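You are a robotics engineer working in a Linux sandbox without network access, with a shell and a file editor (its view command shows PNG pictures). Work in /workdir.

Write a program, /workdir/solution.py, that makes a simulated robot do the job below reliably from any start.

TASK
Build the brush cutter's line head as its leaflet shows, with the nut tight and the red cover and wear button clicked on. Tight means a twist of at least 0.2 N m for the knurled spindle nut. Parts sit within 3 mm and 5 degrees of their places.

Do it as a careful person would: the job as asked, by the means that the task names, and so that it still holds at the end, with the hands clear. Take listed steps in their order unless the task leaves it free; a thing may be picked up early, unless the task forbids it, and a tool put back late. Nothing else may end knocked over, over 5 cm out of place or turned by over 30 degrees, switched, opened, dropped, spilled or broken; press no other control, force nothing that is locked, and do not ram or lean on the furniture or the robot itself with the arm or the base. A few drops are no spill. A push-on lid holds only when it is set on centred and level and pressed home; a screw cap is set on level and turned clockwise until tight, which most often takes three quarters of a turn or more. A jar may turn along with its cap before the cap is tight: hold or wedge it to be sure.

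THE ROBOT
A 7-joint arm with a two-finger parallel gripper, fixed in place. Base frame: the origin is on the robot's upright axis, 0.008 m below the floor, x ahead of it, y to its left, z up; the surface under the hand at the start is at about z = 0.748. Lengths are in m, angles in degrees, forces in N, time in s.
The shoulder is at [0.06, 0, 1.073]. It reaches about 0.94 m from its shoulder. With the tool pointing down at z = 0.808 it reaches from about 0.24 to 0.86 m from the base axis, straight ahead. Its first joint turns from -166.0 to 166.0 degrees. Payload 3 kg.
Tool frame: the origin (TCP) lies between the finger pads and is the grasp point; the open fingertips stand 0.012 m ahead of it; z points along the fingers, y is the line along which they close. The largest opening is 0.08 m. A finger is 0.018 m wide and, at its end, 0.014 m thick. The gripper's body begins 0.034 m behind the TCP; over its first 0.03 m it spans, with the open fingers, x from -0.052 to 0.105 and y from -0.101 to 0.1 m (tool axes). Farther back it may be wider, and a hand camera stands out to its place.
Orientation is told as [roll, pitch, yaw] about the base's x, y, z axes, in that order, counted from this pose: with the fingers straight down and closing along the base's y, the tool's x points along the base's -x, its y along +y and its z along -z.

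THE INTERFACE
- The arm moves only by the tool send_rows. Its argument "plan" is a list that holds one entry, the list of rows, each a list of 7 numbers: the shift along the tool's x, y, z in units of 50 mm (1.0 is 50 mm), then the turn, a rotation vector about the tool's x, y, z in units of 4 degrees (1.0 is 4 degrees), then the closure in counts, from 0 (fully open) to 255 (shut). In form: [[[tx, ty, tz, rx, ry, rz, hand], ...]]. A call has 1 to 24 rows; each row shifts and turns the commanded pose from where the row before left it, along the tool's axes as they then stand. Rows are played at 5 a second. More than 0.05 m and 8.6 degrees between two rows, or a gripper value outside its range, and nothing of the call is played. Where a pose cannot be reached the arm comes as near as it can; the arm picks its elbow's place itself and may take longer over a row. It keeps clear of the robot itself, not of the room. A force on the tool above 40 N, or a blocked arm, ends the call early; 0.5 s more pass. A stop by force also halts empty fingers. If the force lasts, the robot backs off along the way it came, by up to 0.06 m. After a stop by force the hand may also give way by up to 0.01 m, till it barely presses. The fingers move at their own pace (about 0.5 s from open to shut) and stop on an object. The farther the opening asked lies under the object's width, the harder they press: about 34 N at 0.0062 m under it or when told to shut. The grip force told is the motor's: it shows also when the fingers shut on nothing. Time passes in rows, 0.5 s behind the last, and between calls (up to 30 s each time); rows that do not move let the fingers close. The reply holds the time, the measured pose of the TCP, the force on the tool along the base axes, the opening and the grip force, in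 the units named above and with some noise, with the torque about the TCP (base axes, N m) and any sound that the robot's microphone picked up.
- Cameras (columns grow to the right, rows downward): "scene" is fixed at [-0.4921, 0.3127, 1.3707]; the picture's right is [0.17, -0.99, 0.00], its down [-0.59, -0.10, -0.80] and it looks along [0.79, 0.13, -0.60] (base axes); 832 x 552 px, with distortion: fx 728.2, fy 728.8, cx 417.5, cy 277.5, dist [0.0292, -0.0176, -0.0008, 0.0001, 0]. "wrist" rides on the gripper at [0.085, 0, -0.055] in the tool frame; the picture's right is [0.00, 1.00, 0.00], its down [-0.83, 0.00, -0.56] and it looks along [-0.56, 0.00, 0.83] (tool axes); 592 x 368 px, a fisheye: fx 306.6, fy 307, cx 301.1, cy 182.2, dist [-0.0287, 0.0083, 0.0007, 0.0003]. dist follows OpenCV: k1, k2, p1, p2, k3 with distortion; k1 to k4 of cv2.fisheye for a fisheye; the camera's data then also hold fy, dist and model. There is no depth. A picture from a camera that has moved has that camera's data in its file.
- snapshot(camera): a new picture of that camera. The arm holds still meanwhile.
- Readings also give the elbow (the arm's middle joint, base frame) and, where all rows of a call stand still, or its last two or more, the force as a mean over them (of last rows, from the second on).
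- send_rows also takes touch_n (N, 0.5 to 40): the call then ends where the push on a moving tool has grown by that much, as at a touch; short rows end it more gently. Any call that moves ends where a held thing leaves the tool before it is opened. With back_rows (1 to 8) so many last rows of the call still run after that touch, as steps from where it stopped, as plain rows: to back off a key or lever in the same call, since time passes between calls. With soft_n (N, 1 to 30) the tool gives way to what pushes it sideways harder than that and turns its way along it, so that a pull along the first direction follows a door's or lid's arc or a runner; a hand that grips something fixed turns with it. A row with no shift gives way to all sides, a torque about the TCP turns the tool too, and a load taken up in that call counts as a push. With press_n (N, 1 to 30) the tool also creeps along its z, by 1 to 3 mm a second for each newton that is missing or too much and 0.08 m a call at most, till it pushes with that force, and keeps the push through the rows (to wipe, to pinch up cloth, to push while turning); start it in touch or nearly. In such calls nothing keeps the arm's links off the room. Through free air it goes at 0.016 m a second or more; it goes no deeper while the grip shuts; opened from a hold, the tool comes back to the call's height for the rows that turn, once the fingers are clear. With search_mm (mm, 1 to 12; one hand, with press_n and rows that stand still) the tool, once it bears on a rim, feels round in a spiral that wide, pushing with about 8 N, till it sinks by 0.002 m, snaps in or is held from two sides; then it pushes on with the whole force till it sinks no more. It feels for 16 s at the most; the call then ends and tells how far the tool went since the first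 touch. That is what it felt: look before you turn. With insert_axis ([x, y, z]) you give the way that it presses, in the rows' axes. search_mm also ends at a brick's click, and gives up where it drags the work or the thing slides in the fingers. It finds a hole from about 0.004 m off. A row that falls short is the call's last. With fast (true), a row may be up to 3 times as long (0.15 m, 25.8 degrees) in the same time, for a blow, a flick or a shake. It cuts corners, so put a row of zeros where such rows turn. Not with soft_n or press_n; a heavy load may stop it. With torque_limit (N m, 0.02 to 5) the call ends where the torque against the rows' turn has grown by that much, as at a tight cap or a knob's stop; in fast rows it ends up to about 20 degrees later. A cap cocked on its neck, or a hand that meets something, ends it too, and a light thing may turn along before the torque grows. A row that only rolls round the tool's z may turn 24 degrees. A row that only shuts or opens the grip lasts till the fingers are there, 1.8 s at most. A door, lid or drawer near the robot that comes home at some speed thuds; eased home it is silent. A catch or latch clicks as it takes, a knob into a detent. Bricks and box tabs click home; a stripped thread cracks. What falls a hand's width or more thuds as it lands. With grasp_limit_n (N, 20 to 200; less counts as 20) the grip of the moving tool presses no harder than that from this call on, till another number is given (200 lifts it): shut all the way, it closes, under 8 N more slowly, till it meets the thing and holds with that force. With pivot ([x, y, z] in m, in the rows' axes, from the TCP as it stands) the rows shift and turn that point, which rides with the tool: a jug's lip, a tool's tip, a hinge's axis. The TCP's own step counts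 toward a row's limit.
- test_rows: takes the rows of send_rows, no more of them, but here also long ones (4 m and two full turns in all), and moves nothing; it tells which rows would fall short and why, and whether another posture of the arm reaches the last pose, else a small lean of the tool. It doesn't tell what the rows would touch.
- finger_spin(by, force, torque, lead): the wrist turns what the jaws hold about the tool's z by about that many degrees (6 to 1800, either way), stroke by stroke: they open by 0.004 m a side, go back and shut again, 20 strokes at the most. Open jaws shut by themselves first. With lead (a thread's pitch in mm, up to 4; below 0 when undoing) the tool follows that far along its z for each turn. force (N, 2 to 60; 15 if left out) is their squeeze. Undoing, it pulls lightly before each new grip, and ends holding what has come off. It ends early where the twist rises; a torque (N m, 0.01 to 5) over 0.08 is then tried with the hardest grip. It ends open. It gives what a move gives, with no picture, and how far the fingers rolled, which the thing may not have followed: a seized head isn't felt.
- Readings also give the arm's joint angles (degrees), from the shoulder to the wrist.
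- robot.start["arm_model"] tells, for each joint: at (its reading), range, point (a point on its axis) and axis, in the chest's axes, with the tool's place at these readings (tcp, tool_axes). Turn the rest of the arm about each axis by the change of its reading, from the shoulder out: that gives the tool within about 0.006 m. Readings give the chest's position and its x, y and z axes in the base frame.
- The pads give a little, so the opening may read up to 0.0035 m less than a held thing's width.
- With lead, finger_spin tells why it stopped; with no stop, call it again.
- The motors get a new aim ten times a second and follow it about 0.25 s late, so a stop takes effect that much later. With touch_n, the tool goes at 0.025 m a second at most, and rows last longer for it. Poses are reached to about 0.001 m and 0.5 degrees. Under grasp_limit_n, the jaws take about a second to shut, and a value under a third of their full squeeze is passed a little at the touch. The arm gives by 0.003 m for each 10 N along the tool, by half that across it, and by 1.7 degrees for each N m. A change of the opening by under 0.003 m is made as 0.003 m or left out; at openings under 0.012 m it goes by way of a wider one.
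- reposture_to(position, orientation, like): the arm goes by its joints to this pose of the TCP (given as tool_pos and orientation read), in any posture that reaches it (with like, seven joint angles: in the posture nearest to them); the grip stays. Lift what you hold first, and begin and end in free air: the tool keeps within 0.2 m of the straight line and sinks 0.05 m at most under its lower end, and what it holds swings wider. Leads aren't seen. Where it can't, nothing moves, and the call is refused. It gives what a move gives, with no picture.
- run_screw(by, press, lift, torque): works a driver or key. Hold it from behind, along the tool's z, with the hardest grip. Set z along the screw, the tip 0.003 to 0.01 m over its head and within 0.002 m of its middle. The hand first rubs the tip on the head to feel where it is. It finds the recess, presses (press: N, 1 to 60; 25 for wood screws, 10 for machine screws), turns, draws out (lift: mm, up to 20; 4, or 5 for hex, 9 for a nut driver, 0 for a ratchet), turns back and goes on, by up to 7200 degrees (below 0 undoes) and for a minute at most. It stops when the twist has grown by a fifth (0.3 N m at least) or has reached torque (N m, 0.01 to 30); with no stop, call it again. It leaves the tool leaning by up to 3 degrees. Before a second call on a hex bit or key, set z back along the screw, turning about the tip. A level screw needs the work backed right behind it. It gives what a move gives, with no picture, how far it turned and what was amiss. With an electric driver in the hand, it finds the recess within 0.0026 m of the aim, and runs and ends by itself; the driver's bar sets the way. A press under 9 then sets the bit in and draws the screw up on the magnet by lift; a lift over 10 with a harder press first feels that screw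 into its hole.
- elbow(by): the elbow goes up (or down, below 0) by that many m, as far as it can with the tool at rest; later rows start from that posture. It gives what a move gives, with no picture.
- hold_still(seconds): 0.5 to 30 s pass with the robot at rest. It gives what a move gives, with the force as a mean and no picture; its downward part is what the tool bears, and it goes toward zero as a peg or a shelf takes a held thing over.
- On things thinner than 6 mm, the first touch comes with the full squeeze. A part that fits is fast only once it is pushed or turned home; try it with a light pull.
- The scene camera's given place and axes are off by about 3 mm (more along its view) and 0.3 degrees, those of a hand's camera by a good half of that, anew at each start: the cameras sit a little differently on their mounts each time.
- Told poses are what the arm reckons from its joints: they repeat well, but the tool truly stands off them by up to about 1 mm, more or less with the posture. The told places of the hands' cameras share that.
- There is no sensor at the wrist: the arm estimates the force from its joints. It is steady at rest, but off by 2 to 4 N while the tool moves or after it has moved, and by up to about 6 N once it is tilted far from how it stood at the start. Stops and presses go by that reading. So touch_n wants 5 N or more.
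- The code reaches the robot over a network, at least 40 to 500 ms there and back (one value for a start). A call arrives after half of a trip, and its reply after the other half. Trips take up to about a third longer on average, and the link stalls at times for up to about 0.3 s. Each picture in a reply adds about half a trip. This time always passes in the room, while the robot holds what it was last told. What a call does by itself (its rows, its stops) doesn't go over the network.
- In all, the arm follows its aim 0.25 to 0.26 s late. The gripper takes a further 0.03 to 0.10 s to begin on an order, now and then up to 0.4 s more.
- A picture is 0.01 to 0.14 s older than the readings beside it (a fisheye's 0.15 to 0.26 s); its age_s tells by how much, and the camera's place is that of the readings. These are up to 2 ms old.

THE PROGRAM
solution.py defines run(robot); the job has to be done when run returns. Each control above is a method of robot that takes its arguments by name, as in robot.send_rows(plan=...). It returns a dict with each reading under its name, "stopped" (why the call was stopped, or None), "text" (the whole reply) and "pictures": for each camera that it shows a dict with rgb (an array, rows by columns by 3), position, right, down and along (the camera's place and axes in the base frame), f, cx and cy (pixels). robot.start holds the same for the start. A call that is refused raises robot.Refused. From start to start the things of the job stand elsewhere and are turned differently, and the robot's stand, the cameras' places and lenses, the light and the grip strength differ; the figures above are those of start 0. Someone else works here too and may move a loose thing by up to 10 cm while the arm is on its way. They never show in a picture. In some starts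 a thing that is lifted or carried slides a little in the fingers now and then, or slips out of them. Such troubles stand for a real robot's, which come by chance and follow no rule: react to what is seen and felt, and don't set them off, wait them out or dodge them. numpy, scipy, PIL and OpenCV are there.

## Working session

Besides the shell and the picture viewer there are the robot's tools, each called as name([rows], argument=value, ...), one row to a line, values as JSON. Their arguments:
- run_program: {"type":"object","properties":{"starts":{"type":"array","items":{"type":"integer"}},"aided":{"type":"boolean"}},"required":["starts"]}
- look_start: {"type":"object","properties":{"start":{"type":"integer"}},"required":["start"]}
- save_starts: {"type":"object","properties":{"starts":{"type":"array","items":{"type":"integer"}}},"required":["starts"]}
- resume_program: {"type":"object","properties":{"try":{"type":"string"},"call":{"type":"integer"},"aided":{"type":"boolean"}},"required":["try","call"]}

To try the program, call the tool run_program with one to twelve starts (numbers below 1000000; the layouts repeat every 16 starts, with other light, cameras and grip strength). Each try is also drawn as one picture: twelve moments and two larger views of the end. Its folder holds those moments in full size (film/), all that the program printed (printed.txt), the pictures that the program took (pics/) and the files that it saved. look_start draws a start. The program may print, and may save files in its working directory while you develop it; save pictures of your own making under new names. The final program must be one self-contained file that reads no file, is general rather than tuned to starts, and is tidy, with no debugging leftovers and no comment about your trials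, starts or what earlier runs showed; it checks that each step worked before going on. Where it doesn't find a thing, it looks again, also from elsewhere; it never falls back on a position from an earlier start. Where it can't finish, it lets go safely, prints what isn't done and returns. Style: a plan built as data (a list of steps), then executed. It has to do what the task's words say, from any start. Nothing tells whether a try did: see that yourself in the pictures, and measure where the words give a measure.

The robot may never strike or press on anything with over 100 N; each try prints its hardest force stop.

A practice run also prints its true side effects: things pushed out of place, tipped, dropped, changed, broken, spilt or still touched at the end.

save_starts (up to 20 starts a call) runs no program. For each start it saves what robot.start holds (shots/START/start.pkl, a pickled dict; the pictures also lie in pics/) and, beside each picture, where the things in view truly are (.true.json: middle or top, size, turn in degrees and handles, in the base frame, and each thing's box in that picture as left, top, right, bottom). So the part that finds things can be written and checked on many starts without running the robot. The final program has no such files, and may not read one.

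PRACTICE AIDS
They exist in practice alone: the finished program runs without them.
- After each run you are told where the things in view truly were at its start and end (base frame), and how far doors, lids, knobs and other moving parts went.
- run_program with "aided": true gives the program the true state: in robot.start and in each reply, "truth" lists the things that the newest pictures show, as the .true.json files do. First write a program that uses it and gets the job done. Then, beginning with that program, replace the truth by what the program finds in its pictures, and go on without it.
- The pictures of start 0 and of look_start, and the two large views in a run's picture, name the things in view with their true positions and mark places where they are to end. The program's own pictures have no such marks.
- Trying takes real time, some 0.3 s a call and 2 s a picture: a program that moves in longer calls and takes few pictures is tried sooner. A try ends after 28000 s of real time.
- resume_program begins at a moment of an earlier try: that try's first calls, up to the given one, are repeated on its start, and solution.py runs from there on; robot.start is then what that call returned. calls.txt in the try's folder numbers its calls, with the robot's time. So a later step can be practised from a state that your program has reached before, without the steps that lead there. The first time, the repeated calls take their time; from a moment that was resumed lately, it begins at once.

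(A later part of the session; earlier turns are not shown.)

```bash
cd /workdir && wc -l src/*.py && cat src/00_head.py src/10_shapes.py src/15_dims.py
```

```text
   81 src/00_head.py
  128 src/10_shapes.py
   75 src/15_dims.py
  187 src/20_vision.py
  128 src/30_find.py
  165 src/40_arm.py
   74 src/50_room.py
  167 src/60_job.py
  257 src/70_hand.py
  242 src/80_fit.py
 1504 total
"""Builds the brush cutter's line head on its gear head, in the leaflet's order.

Lengths are in mm and angles in degrees; the robot's metres are converted at the interface.
"""
from dataclasses import dataclass, replace
from itertools import takewhile

import cv2
import numpy as np
from scipy import ndimage
from scipy.spatial import KDTree
from scipy.spatial.transform import Rotation

UP = np.array([0.0, 0.0, 1.0])


class Trouble(Exception):
    """A step did not go as it should."""


def turn(vector):
    """Rotation matrix of a rotation vector given in degrees."""
    return cv2.Rodrigues(np.radians(np.asarray(vector, float)))[0]


def turn_of(matrix):
    """Rotation vector, in degrees, of a rotation matrix."""
    return Rotation.from_matrix(matrix).as_rotvec(degrees=True)


def wrap(angle, period=360.0):
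    return (angle + period / 2) % period - period / 2


def heading(vector):
    return float(np.degrees(np.arctan2(vector[1], vector[0])))


def length(vector):
    return float(np.linalg.norm(vector))


class Pose:
    """A rigid placement: rotation R and position p."""

    def __init__(self, p=(0, 0, 0), R=None):
        self.p = np.array(p, float)
        self.R = np.eye(3) if R is None else np.array(R, float)

    @staticmethod
    def upright(p, yaw=0.0):
        return Pose(p, turn(UP * yaw))

    def __matmul__(self, other):
        return Pose(self.apply(other.p), self.R @ other.R)

    def apply(self, points):
        return np.asarray(points, float) @ self.R.T + self.p

    def local(self, points):
        return (np.asarray(points, float) - self.p) @ self.R

    def inverse(self):
        return Pose(-self.p @ self.R, self.R.T)

    def shifted(self, shift):
        return Pose(self.p + shift, self.R)

    def nudged(self, step):
        """Shifted by step[:3] and turned about its own origin by step[3:], both in the outer axes."""
        return Pose(self.p + step[:3], turn(step[3:]) @ self.R)

    @property
    def yaw(self):
        return heading(self.R[:, 0])

    @property
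    def tilt(self):
        return float(np.degrees(np.arccos(np.clip(self.R[2, 2], -1, 1))))


# ---------------------------------------------------------------- shapes

@dataclass
class Prism:
    """An upright disc from z0 to z1, trimmed to |x| <= hx and |y| <= hy. It is added or cut away."""
    z0: float
    z1: float
    r: float = 999.0
    hx: float = 999.0
    hy: float = 999.0
    x: float = 0.0
    y: float = 0.0
    taper: float = 0.0
    cut: bool = False
    edges: str = "top foot side"

    def radius(self, z):
        return self.r - self.taper * (z - self.z0) / (self.z1 - self.z0)

    def holds(self, q):
        x, y, z = q[..., 0] - self.x, q[..., 1] - self.y, q[..., 2]
        return ((z >= self.z0) & (z <= self.z1) & (np.abs(x) <= self.hx) & (np.abs(y) <= self.hy)
                & (x * x + y * y <= self.radius(z) ** 2))

    def outline(self, z, spacing):
        """Points and tangents of the cross section at height z."""
        r = self.radius(z)
        a = np.linspace(0, 2 * np.pi, 4 * int(max(4, np.pi * r / 2 / spacing)), endpoint=False)
        points, tangents = [np.c_[r * np.cos(a), r * np.sin(a)]], [np.c_[-np.sin(a), np.cos(a)]]
        for across, along, axis in ((self.hx, self.hy, np.array([0.0, 1.0])), (self.hy, self.hx, np.array([1.0, 0.0]))):
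            if across < r:
                reach = min(along, np.sqrt(r * r - across * across)) - 0.6
                run = np.linspace(-reach, reach, int(2 * reach / spacing) + 2)
                for side in (-across, across):
                    points.append(run[:, None] * axis + side * axis[::-1])
                    tangents.append(np.tile(axis, (len(run), 1)))
        points, tangents = np.vstack(points), np.vstack(tangents)
        keep = (np.abs(points) <= (self.hx, self.hy)).all(axis=1)
        count = keep.sum()
        return np.c_[points[keep] + (self.x, self.y), np.full(count, z)], np.c_[tangents[keep], np.zeros(count)]

    def uprights(self, eye, spacing):
        """Points on the upright edges seen from eye: a box's corners or a cylinder's flanks."""
        if self.r > np.hypot(self.hx, self.hy):
            feet = np.array([(sx * self.hx, sy * self.hy) for sx in (-1, 1) for sy in (-1, 1)])
        else:
            sight = eye[:2] - (self.x, self.y)
            if self.taper or length(sight) < 1.1 * self.r:
                return np.zeros((0, 3))
            a = np.arctan2(sight[1], sight[0]) + np.arccos(self.r / length(sight)) * np.array([-1, 1])
            feet = self.r * np.c_[np.cos(a), np.sin(a)]
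            feet = feet[(np.abs(feet) <= (self.hx, self.hy)).all(axis=1)]
        heights = np.arange(self.z0 + 1, self.z1 - 0.9, spacing)
        return np.array([(x + self.x, y + self.y, z) for x, y in feet for z in heights]).reshape(-1, 3)


class Shape:
    """A solid made of prisms, with the edges that a camera can see on it."""

    def __init__(self, prisms, spacing=2.0, keyed=False, marks=()):
        self.prisms, self.spacing, self.keyed = prisms, spacing, keyed
        rims = [p.outline(z, spacing) for p in prisms for z, word in ((p.z0, "foot"), (p.z1, "top")) if word in p.edges]
        points, tangents = (np.vstack(column) for column in zip(*rims))
        keep = self.on_crease(points, tangents)
        self.points, self.tangents = (np.vstack(column) for column in zip((points[keep], tangents[keep]), *marks))
        self.rims = np.vstack([p.outline(z, spacing)[0] for p in prisms if not p.cut for z in (p.z0, p.z1)])
        self.bounds = np.array([self.rims.min(axis=0), self.rims.max(axis=0)])
        self.height = self.bounds[1, 2]
        self.radius = float(np.linalg.norm(self.rims[:, :2], axis=1).max())

    def middle(self, pose):
        return pose.apply(UP * self.height / 2)

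    def lowest(self, pose):
        return float(pose.apply(self.rims)[:, 2].min())

    def resting(self, place, axes):
        """The pose in which the shape, turned that way, has its middle over the place and touches its level."""
        turned = Pose(R=axes)
        return turned.shifted(place - (*self.middle(turned)[:2], self.lowest(turned)))

    def holds(self, q):
        inside = np.zeros(q.shape[:-1], bool)
        for prism in self.prisms:
            inside = inside & ~prism.holds(q) if prism.cut else inside | prism.holds(q)
        return inside

    def filled_around(self, points, tangents):
        """How many of twelve probes round each edge point lie in the solid."""
        first = np.cross(tangents, (0.0, 0.001, 1.0))
        first /= np.linalg.norm(first, axis=1, keepdims=True)
        a = np.radians(np.arange(15, 360, 30))[:, None, None]
        return self.holds(points + 0.3 * (np.cos(a) * first + np.sin(a) * np.cross(tangents, first))).sum(axis=0)

    def on_crease(self, points, tangents):
        return ~np.isin(self.filled_around(points, tangents), (0, 6, 12))

    def hides(self, points, eye):
        """Whether the solid stands between each point and the eye."""
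        rays = eye - points + 1e-9
        rays /= np.linalg.norm(rays, axis=1, keepdims=True)
        bounds = (self.bounds[:, None] - points) / rays
        enter, leave = np.maximum(bounds.min(axis=0).max(axis=1), 0.7), bounds.max(axis=0).min(axis=1)
        hidden = enter < leave
        steps = np.linspace(enter[hidden], leave[hidden], 40)[..., None]
        hidden[hidden] = self.holds((points[hidden] + steps * rays[hidden]).astype(np.float32)).any(axis=0)
        return hidden

    def edges_from(self, eye):
        """Points and tangents of the edges in sight of eye, all in the shape's own frame."""
        sides = np.vstack([np.zeros((0, 3))] + [p.uprights(eye, self.spacing) for p in self.prisms if "side" in p.edges])
        along = np.tile(UP, (len(sides), 1))
        real = ~np.isin(self.filled_around(sides, along), (0, 12))
        points, tangents = np.vstack([self.points, sides[real]]), np.vstack([self.tangents, along[real]])
        seen = ~self.hides(points, eye)
        return points[seen], tangents[seen]


def hole(z0, z1, edges="top foot", **size):
    return Prism(z0, z1, cut=True, edges=edges, **size)


def bore_mark(x, z, r):
    """Points and tangents of a circle on the face at x."""
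    a = np.radians(np.arange(0, 360, 10))
    return np.c_[np.full(len(a), x), r * np.cos(a), z + r * np.sin(a)], np.c_[0 * a, -np.sin(a), np.cos(a)]


GEAR_HEAD = Shape(
    [Prism(0, 6, hx=55.8, hy=69.6, y=29, edges="top foot"),
     Prism(6, 41, hx=25.1, hy=11, y=82, edges="top"),
     Prism(6, 46, hx=19, hy=36, y=36, edges=""),
     Prism(6, 44, r=24.6, edges="side"),
     Prism(44, 50, r=19.9, edges="top"),
     Prism(50, 53, r=10.1, edges="top"),
     Prism(53, 69, r=6.8, hy=5),
     Prism(69, 80.4, r=3.8, edges="top side")]
    + [Prism(6, 10.8, r=4.6, x=x, y=y, edges="top") for x in (-45, 45) for y in (-30.3, 87.5)],
    keyed=True)
LEAFLET = Shape([Prism(-2, 0, hx=210, hy=149, y=149, edges="top")], spacing=8, keyed=True)
LEAFLET_SLOPE = Pose(R=turn((60, 0, 0)))
CUP = Shape([Prism(0, 11.6, r=28.9), hole(2.2, 11.6, r=26.2, edges="top"), hole(0, 2.2, r=12, edges="top")])
PLATE = Shape([Prism(0, 11.4, r=21.9), hole(0, 11.4, r=7.4, hy=5.4, edges="top")], spacing=1.0, keyed=True)
HOUSING = Shape(
    [Prism(0, 36, r=48.8, hx=45.8), hole(3.8, 36, r=45.6, hx=42.7), hole(0, 3.8, r=7.5, hy=5.6)]
    + [hole(16.5, 36, hx=1.6, hy=6.2, x=x, edges="top foot side") for x in (-44.25, 44.25)],
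    keyed=True)
NUT = Shape([Prism(0, 15.6, r=12.5), Prism(15.6, 20.8, r=7.3)], spacing=1.2)
EYELET = Shape(
    [Prism(0, 18.4, hx=2.6, hy=5.5, edges="top")] + [Prism(0, 18.4, hx=1.2, hy=8.4, x=x) for x in (-3.7, 3.7)],
    spacing=1.0, keyed=True, marks=[bore_mark(x, 9.5, 2.7) for x in (-4.9, 4.9)])
SPRING = Shape([Prism(0, 1, r=9.5, edges=""), Prism(1, 20.2, r=10.5), hole(0, 20.2, r=8.5, edges="top")], spacing=1.2)
SPOOL = Shape([Prism(0, 2.2, r=32.1), Prism(2.2, 25.5, r=29.5), Prism(25.5, 27.8, r=32.1), Prism(27.8, 37.5, r=18),
               hole(0, 37.5, r=13.8, edges="top")])
KNOB = Shape([Prism(0, 2.7, r=25), Prism(2.7, 26.3, r=21.4), Prism(26.3, 28, r=21.4, taper=1.7, edges="top"),
              hole(21.5, 28, r=9.3)])
COVER = Shape([Prism(0, 5.3, r=42, edges=""), Prism(5.3, 7.7, r=50), Prism(7.7, 19.6, r=26.1),
               hole(0, 19.6, r=22.2, edges="top")])
BUTTON = Shape([Prism(0, 6, r=8.5, edges=""), Prism(6, 11.5, r=17), Prism(11.5, 15, r=17, taper=3.5, edges="top")],
               spacing=1.2)
SPINDLE_TOP = 81.0

# Colours against the bench top, as the lowest and highest lightness, warmth and greenness.
STEEL = ((-0.8, -0.4, -0.15), (0.9, 0.12, 0.08))
WHITE = ((-0.1, -0.4, -0.15), (0.9, 0.1, 0.08))
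BLACK = ((-2.5, -0.6, -0.2), (-0.3, -0.05, 0.05))
BRASS = ((-1.0, 0.25, 0.03), (0.6, 1.3, 0.4))
YELLOW = ((-0.8, 0.5, 0.12), (0.4, 2.5, 1.0))
RED = ((-1.0, 0.3, -1.5), (0.2, 2.0, -0.3))

STANDING, ON_SIDE, ON_END, UPSIDE_DOWN = (0, 0, 0), (0, 90, 0), (90, 0, 0), (0, 180, 0)


@dataclass(frozen=True, eq=False)
class Part:
    """A loose part. The fingers take it where it is `width` wide, with their tips `tips` above its foot.

    `tipped` lists, as rotation vectors, how it may lie after a fall.
    """
    name: str
    shape: Shape
    colour: tuple
    width: float
    tips: float
    tipped: tuple
    least_match: float = 0.45


GRASS_CUP = Part("grass cup", CUP, STEEL, 57, 2, (UPSIDE_DOWN, ON_SIDE))
DRIVE_PLATE = Part("drive plate", PLATE, BRASS, 43.5, 5, (ON_SIDE,), 0.55)
SPOOL_HOUSING = Part("spool housing", HOUSING, BLACK, 4, 16, (UPSIDE_DOWN, ON_END))
SPINDLE_NUT = Part("spindle nut", NUT, BLACK, 25, 6, (UPSIDE_DOWN, ON_SIDE, (0, 135, 0)))
FIRST_EYELET = Part("first eyelet", EYELET, STEEL, 10, 4, (ON_SIDE, ON_END), 0.36)
SECOND_EYELET = Part("second eyelet", EYELET, STEEL, 10, 4, (ON_SIDE, ON_END), 0.36)
BUMP_SPRING = Part("bump spring", SPRING, STEEL, 21.5, 5, (ON_SIDE,), 0.36)
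LINE_SPOOL = Part("line spool", SPOOL, WHITE, 35.5, 29.5, (UPSIDE_DOWN, ON_SIDE))
BUMP_KNOB = Part("bump knob", KNOB, YELLOW, 42.5, 10, (UPSIDE_DOWN, (0, 99, 0)))
SPOOL_COVER = Part("spool cover", COVER, RED, 53, 9.3, (UPSIDE_DOWN,))
WEAR_BUTTON = Part("wear button", BUTTON, STEEL, 33, 4, (UPSIDE_DOWN, ON_SIDE))
PLAINEST_FIRST = (SPOOL_COVER, SPOOL_HOUSING, LINE_SPOOL, BUMP_KNOB, DRIVE_PLATE, GRASS_CUP, SPINDLE_NUT,
                  WEAR_BUTTON, BUMP_SPRING, FIRST_EYELET, SECOND_EYELET)
```

```bash
cd /workdir && cat src/20_vision.py src/30_find.py
```

```text
# ---------------------------------------------------------------- seeing

def sample(image, uv):
    """Bilinear values of an image at pixel positions of any array shape."""
    grid = uv.reshape(-1, uv.shape[-2], 2).astype(np.float32)
    values = cv2.remap(image, grid, None, cv2.INTER_LINEAR, borderMode=cv2.BORDER_REPLICATE)
    return values.reshape(uv.shape[:-1] + image.shape[2:])


class View:
    """One picture with its camera. `screens` are (shape, pose) pairs that may hide what is sought."""

    def __init__(self, picture, mount=None, screens=()):
        self.picture, self.screens = picture, list(screens)
        self.rgb = np.ascontiguousarray(picture["rgb"], np.uint8)
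        axes = np.array([picture["right"], picture["down"], picture["along"]], float).T
        self.told = Pose(1000 * np.array(picture["position"]), Rotation.from_matrix(axes).as_matrix())
        self.remount(np.zeros(6) if mount is None else mount)
        r, g, b = cv2.split(np.log(cv2.GaussianBlur(self.rgb.astype(np.float32), (0, 0), 0.7) + 25))
        self.tone = cv2.merge([(r + g + b) / 3, 1.2 * (r - b), 1.2 * (g - (r + b) / 2)])
        self.fields = {}

    def remount(self, mount):
        self.pose = self.told @ Pose().nudged(mount)

    def project(self, points, pose=None):
        q = (pose or self.pose).local(points)
        lens, k = self.picture, self.picture["dist"]
        x, y, z = q[..., 0], q[..., 1], q[..., 2]
        if lens["model"] == "fisheye":
            r = np.hypot(x, y) + 1e-9
            angle = np.arctan2(r, z)
            scale = angle * np.polyval([k[3], k[2], k[1], k[0], 1], angle * angle) / r
            u, v = x * scale, y * scale
        else:
            x, y = np.clip(x / np.maximum(z, 1), -1, 1), np.clip(y / np.maximum(z, 1), -1, 1)
            r2 = x * x + y * y
            scale = np.polyval([k[4], k[1], k[0], 1], r2)
            u = x * scale + 2 * k[2] * x * y + k[3] * (r2 + 2 * x * x)
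            v = y * scale + 2 * k[3] * x * y + k[2] * (r2 + 2 * y * y)
        return np.stack([lens["cx"] + lens["f"] * u, lens["cy"] + lens["fy"] * v], axis=-1)

    def onto_level(self, uv, z):
        """Where the ray through a pixel meets the level z."""
        lens = self.picture
        matrix = np.array([[lens["f"], 0, lens["cx"]], [0, lens["fy"], lens["cy"]], [0, 0, 1]])
        undistort = cv2.fisheye.undistortPoints if lens["model"] == "fisheye" else cv2.undistortPoints
        flat = undistort(np.array([[uv]], float), matrix, np.array(lens["dist"], float))
        ray = self.pose.R @ np.append(flat.ravel(), 1)
        return self.pose.p + ray * (z - self.pose.p[2]) / min(ray[2], -1e-3)

    def shows(self, uv, margin=4):
        rows, columns = self.rgb.shape[:2]
        u, v = uv[..., 0], uv[..., 1]
        inside = (u > margin) & (v > margin) & (u < columns - 1 - margin) & (v < rows - 1 - margin)
        if self.picture["model"] == "fisheye":
            inside &= np.hypot(u - self.picture["cx"], v - self.picture["cy"]) < 0.51 * columns
        return inside

    def unscreened(self, points):
        free = np.ones(len(points), bool)
        for screen, place in self.screens:
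            free &= ~screen.hides(place.local(points), place.local(self.pose.p))
        return free

    def sees(self, points):
        return self.shows(self.project(points), 10) & self.unscreened(points)

    def busyness(self):
        """From 0 on the plain bench top to 1 on sharp detail."""
        energy = sum((cv2.Sobel(self.tone, cv2.CV_32F, dx, 1 - dx, ksize=5, scale=1 / 128) ** 2).sum(axis=2) for dx in (0, 1))
        return energy / (energy + 12 * np.median(energy) + 2e-4)

    def colour_of(self, middle, radius):
        """Colour of a thing against the bench top round it."""
        a = np.radians(np.arange(0, 360, 6))
        around = sample(self.tone, self.project(middle + (radius + 25) * np.c_[np.cos(a), np.sin(a), 0 * a]))
        lighter = around[around[:, 0] >= np.percentile(around[:, 0], 30)]
        return np.median(sample(self.tone, self.project(middle + grid(0.8 * radius, radius / 8))), axis=0) - np.median(lighter, axis=0)

    def field(self, blur):
        """Edge direction at each pixel as a doubled-angle vector whose length is near 1 on a clear edge."""
        if blur not in self.fields:
            tone = cv2.GaussianBlur(self.tone, (0, 0), blur)
            gx, gy = (cv2.Sobel(tone, cv2.CV_32F, dx, 1 - dx, scale=0.125) for dx in (1, 0))
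            xx, yy, xy = (gx * gx).sum(axis=2), (gy * gy).sum(axis=2), (gx * gy).sum(axis=2)
            energy = xx + yy
            level = 0.5 * energy + cv2.GaussianBlur(energy, (0, 0), 2.5 + blur) + 6 * np.median(energy) + 1e-4
            self.fields[blur] = cv2.merge([(xx - yy) / level, 2 * xy / level])
        return self.fields[blur]

    def edges(self, shape, pose):
        """The edges in sight: points in the shape's frame, their pixels and their normals in the picture."""
        points, tangents = shape.edges_from(pose.local(self.pose.p))
        world = pose.apply(points)
        uv = self.project(world)
        along = self.project(pose.apply(points + 0.1 * tangents)) - uv
        size = np.linalg.norm(along, axis=1)
        keep = self.shows(uv) & (size > 0.03 * self.picture["f"] / length(pose.p - self.pose.p))
        keep[keep] = self.unscreened(world[keep])
        along = along[keep] / size[keep, None]
        return points[keep], uv[keep], np.c_[-along[:, 1], along[:, 0]]

    def agreement(self, uv, normals, blur):
        """How well the picture's edges run as the normals say, per point, from -1 to 1."""
        doubled = np.c_[normals[:, 0] ** 2 - normals[:, 1] ** 2, 2 * normals[:, 0] * normals[:, 1]]
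        return (sample(self.field(blur), uv) * doubled.astype(np.float32)).sum(axis=-1)

    def nearest_edges(self, uv, normals, reach):
        """Distance in pixels, along each normal, to the likeliest edge, and a weight for it."""
        steps = np.arange(-reach - 1.0, reach + 1.01, 0.5)
        line = uv[:, None] + steps[None, :, None] * normals[:, None]
        aside = normals[:, None, ::-1] * (1, -1)
        profile = sum(sample(self.tone, line + k * aside) for k in (-1, 0, 1)) / 3
        slope = np.linalg.norm(profile[:, 2:] - profile[:, :-2], axis=2)
        left, mid, right = slope[:, :-2], slope[:, 1:-1], slope[:, 2:]
        steps = steps[2:-2]
        merit = np.sqrt(mid) * ((mid >= left) & (mid > right)) * np.exp(-(steps / reach) ** 2)
        at = (np.arange(len(uv)), merit.argmax(axis=1))
        between = 0.25 * (right[at] - left[at]) / np.maximum(2 * mid[at] - left[at] - right[at], 1e-6)
        weight = (merit[at] > 0) * mid[at] ** 2 / (mid[at] ** 2 + 0.04 ** 2)
        return steps[at[1]] + np.clip(between, -0.25, 0.25), weight


def match(shape, pose, views, blur=0.6):
    """Mean agreement of the shape's edges with the pictures: about 0 for chance, over 0.4 for a good fit."""
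    found = [view.agreement(uv, normals, blur) for view in views
             for _, uv, normals in [view.edges(shape, pose)] if len(uv)]
    return float(np.concatenate(found).mean()) if found else 0.0


def sweep(shape, poses, views, shifts, blur):
    """The best of all given poses under all given shifts, with its mean agreement."""
    best = (-1.0, poses[0])
    for pose in poses:
        total, count = np.zeros(len(shifts)), 0
        for view in views:
            points, uv, normals = view.edges(shape, pose)
            if len(uv):
                thin = slice(None, None, 1 + len(uv) // 200)
                world = pose.apply(points[thin])
                rates = np.stack([view.project(world + axis) - uv[thin] for axis in np.eye(3)])
                total += view.agreement(uv[thin] + np.tensordot(shifts, rates, 1), normals[thin], blur).sum(axis=1)
                count += len(world)
        if count and total.max() / count > best[0]:
            best = (total.max() / count, pose.shifted(shifts[total.argmax()]))
    return best


def grid(reach, step, first=(1, 0, 0), second=(0, 1, 0)):
    """Shifts that fill a disc in the plane of two directions."""
    run = np.arange(-int(reach / step), int(reach / step) + 1) * step
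    a, b = (v.ravel() for v in np.meshgrid(run, run))
    keep = np.hypot(a, b) <= reach + 1e-6
    return np.outer(a[keep], first) + np.outer(b[keep], second)


def edge_equations(shape, pose, view, reach):
    """Weighted linear equations for a nudge of the pose (first six columns) and of the camera (last six)."""
    points, uv, normals = view.edges(shape, pose)
    if not len(uv):
        return np.zeros((0, 12)), np.zeros(0), np.zeros(0)
    offsets, weights = view.nearest_edges(uv, normals, reach)
    moved = [view.project(pose.nudged(step).apply(points)) for step in 0.01 * np.eye(6)]
    moved += [view.project(pose.apply(points), view.pose @ Pose().nudged(step)) for step in 0.01 * np.eye(6)]
    return ((np.array(moved) - uv) * normals).sum(axis=2).T / 0.01, offsets, weights


def robust_solve(rates, offsets, weights, reach, spread, drift):
    """Least squares that discounts outliers; each unknown, with its drift so far, is held to its spread."""
    answer, prior = np.zeros(rates.shape[1]), 1 / np.asarray(spread, float) ** 2
    for scale in (reach, reach / 2, reach / 3, reach / 3):
        trust = weights / (1 + ((offsets - rates @ answer) / scale) ** 2) ** 2
        answer = np.linalg.solve((rates.T * trust) @ rates + np.diag(prior), (rates.T * trust) @ offsets - prior * drift)
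    return answer


def refine(shape, pose, views, spread, axes=np.eye(3), reaches=(4, 3, 2, 2)):
    """Fits the pose to the pictures. `spread` tells how free it is along and about the given axes."""
    basis, drift = np.kron(np.eye(2), axes), np.zeros(6)
    for reach in reaches:
        rates, offsets, weights = (np.concatenate(c) for c in zip(*(edge_equations(shape, pose, v, reach) for v in views)))
        step = robust_solve(rates[:, :6] @ basis, offsets, weights, reach, spread, drift)
        pose, drift = pose.nudged(basis @ step), drift + step
    return pose


# ---------------------------------------------------------------- finding

FIXED = 1e-3
ON_BENCH = (10, 10, FIXED, FIXED, FIXED, 10)
LEVEL = (10, 10, 10, FIXED, FIXED, 10)
FREE = (10, 10, 10, 10, 10, 10)


def find_gear_head(view, level):
    """The best fit of the gear head to any green patch of the picture, if the bench is at about that level."""
    r, g, b = cv2.split(cv2.GaussianBlur(view.rgb, (0, 0), 1.5).astype(np.float32))
    green = cv2.morphologyEx(((g > 1.2 * r + 5) & (g > 1.1 * b)).astype(np.uint8), cv2.MORPH_CLOSE, np.ones((5, 5)))
    patches = cv2.findContours(green, cv2.RETR_EXTERNAL, cv2.CHAIN_APPROX_SIMPLE)[0]
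    best = (0.0, None)
    for patch in sorted(patches, key=cv2.contourArea, reverse=True)[:4]:
        middle = view.onto_level(cv2.minAreaRect(patch)[0], level + 8) - 8 * UP
        if cv2.contourArea(patch) < 200 or length(middle[:2]) > 1000:
            continue
        guesses = [Pose.upright(middle, yaw) @ Pose((0, -29, 0)) for yaw in range(0, 360, 5)]
        pose = refine(GEAR_HEAD, sweep(GEAR_HEAD, guesses, [view], grid(36, 2.5), 1.3)[1], [view], ON_BENCH)
        best = max(best, (match(GEAR_HEAD, pose, [view]), pose), key=lambda fit: fit[0])
    return best


def find_leaflet(views, head):
    """Fit of the leaflet's card, which leans back behind the gear head; the origin is the middle of its foot."""
    guesses = [head @ Pose.upright((x, 170, 0), yaw) @ LEAFLET_SLOPE for x in (-60, 30, 120) for yaw in range(-30, 31, 2)]
    pose = sweep(LEAFLET, guesses, views, grid(80, 4), 1.8)[1]
    guesses = [pose.nudged(np.r_[0, 0, 0, UP * yaw]) for yaw in np.arange(-3, 3.1, 0.5)]
    pose = refine(LEAFLET, sweep(LEAFLET, guesses, views, grid(16, 1.5), 1.3)[1], views, LEVEL)
    return match(LEAFLET, pose, views, 1.3), pose


def calibrate(views, head, mount, height_spread, reaches):
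    """Fits the gear head's pose and the error of the wrist camera's mount together."""
    spread = (10, 10, height_spread, FIXED, FIXED, 5, 1, 1, 1.5, 0.1, 0.1, 0.1)
    for view in views:
        view.remount(mount)
    for reach in reaches:
        rates, offsets, weights = (np.concatenate(c) for c in zip(*(edge_equations(GEAR_HEAD, head, v, reach) for v in views)))
        step = robust_solve(rates, offsets, weights, reach, spread, np.r_[np.zeros(6), mount])
        head, mount = head.nudged(step[:6]), mount + step[6:]
        for view in views:
            view.remount(mount)
    return head, mount


def nearest_views(views, point, count=2):
    """The closest views that have the point in plain sight."""
    around = point + grid(10, 10)
    return sorted((v for v in views if v.sees(around).all()), key=lambda v: length(v.pose.p - point))[:count]


class Chart:
    """A map of the bench top, made from some views, that tells where there is any detail."""
    CELL = 3.0

    def __init__(self, views, frame, low, high):
        self.views = views
        x, y = np.meshgrid(*(np.arange(a, b, self.CELL) for a, b in zip(low, high)))
        self.places = frame.apply(np.stack([x, y, 0 * x], axis=-1))
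        points = self.places + 12 * UP
        total, weights = np.zeros(x.shape), np.full(x.shape, 1e-3)
        for view in views:
            weight = view.sees(points.reshape(-1, 3)).reshape(x.shape) * (300 / np.linalg.norm(points - view.pose.p, axis=2)) ** 4
            total, weights = total + weight * sample(view.busyness(), view.project(points)), weights + weight
        self.detail = (total / weights).astype(np.float32)

    def spots(self, radius, room):
        """Places where a blob of about that radius stands out, each with its strength from 0 to 1; the strongest first.

        `room` gives the distance of points from the things that are known already.
        """
        size = 0.7 * (radius + 4) / self.CELL
        unknown = room(self.places.reshape(-1, 3) + 3 * UP).reshape(self.detail.shape) > 3
        xx, yy, xy = (ndimage.gaussian_filter(self.detail * unknown, size, order, mode="nearest") for order in ((0, 2), (2, 0), (1, 1)))
        strength = -6 * size ** 2 * ((xx + yy) / 2 + np.hypot((xx - yy) / 2, xy))
        peaks = (strength == ndimage.maximum_filter(strength, int(size) + 2)) & (strength > 0.1)
        return sorted(zip(self.places[peaks], np.minimum(strength[peaks], 1)), key=lambda spot: -spot[1])

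    def crowded(self):
        """The places that are taken up by something."""
        return self.places[cv2.GaussianBlur(self.detail, (0, 0), 3) > 0.5]


def fit_resting(shape, lie, place, views, reach):
    """Fits a shape that lies as the rotation vector says, in any direction, within reach of a place."""
    pixel = length(views[0].pose.p - place) / views[0].picture["f"]
    yaws = range(0, 180, 15) if shape is EYELET or lie[1] % 180 == lie[0] == 0 else range(0, 360, 15)
    plainly_round = shape is not EYELET and len(yaws) == 12
    for guesses, shifts, blur in (((0,) if plainly_round else yaws, grid(reach, max(1.3 * pixel, reach / 22)), 1.0),
                                  ((0,) if plainly_round and not shape.keyed else yaws, grid(3 * pixel, 0.6 * pixel), 0.6)):
        pose = sweep(shape, [shape.resting(place, turn(UP * yaw) @ turn(lie)) for yaw in guesses], views, shifts, blur)[1]
        place = np.array([*shape.middle(pose)[:2], place[2]])
    return refine(shape, pose, views, ON_BENCH, reaches=(3, 2, 2, 2))


def has_colour(part, pose, view):
    colour = view.colour_of(pose.apply(0.6 * part.shape.height * UP), part.shape.radius)
    return bool(np.all((colour > part.colour[0]) & (colour < part.colour[1])))


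def find_part(part, lies, chart, room):
    """Fits of the part at the chart's spots, as (score, pose), the likeliest first."""
    fits, shape = [], part.shape
    for place, strength in chart.spots(shape.radius, room)[:16]:
        views = nearest_views(chart.views, place + 10 * UP)
        if views:
            poses = [fit_resting(shape, lie, place, views, 0.9 * shape.radius + 2) for lie in lies]
            score, pose = max(((match(shape, pose, views), pose) for pose in poses), key=lambda fit: fit[0])
            if room(shape.middle(pose)[None])[0] > 0.5 * shape.radius - 2 and (pose.tilt > 1 or has_colour(part, pose, views[0])):
                fits.append((score * (strength if shape.radius < 12 else 1), pose))
    return sorted((fit for fit in fits if fit[0] > 0.25 * part.least_match), key=lambda fit: -fit[0])


def fit_near(shape, pose, views, shifts, spread, turns):
    """Fits a shape that lies as the pose says, but for one of the shifts and, if that would show, of the turns."""
    turns = turns if shape.keyed or 10 < pose.tilt < 170 else (0,)
    guesses = [pose.nudged(np.r_[0, 0, 0, UP * yaw]) for yaw in turns]
    guesses = [guess.shifted(shape.middle(pose) - shape.middle(guess)) for guess in guesses]
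    pose = refine(shape, sweep(shape, guesses, views, shifts, 1.0)[1], views, spread)
    return match(shape, pose, views), pose


def stacked(shifts, heights):
    return np.vstack([shifts + height * UP for height in heights])
```

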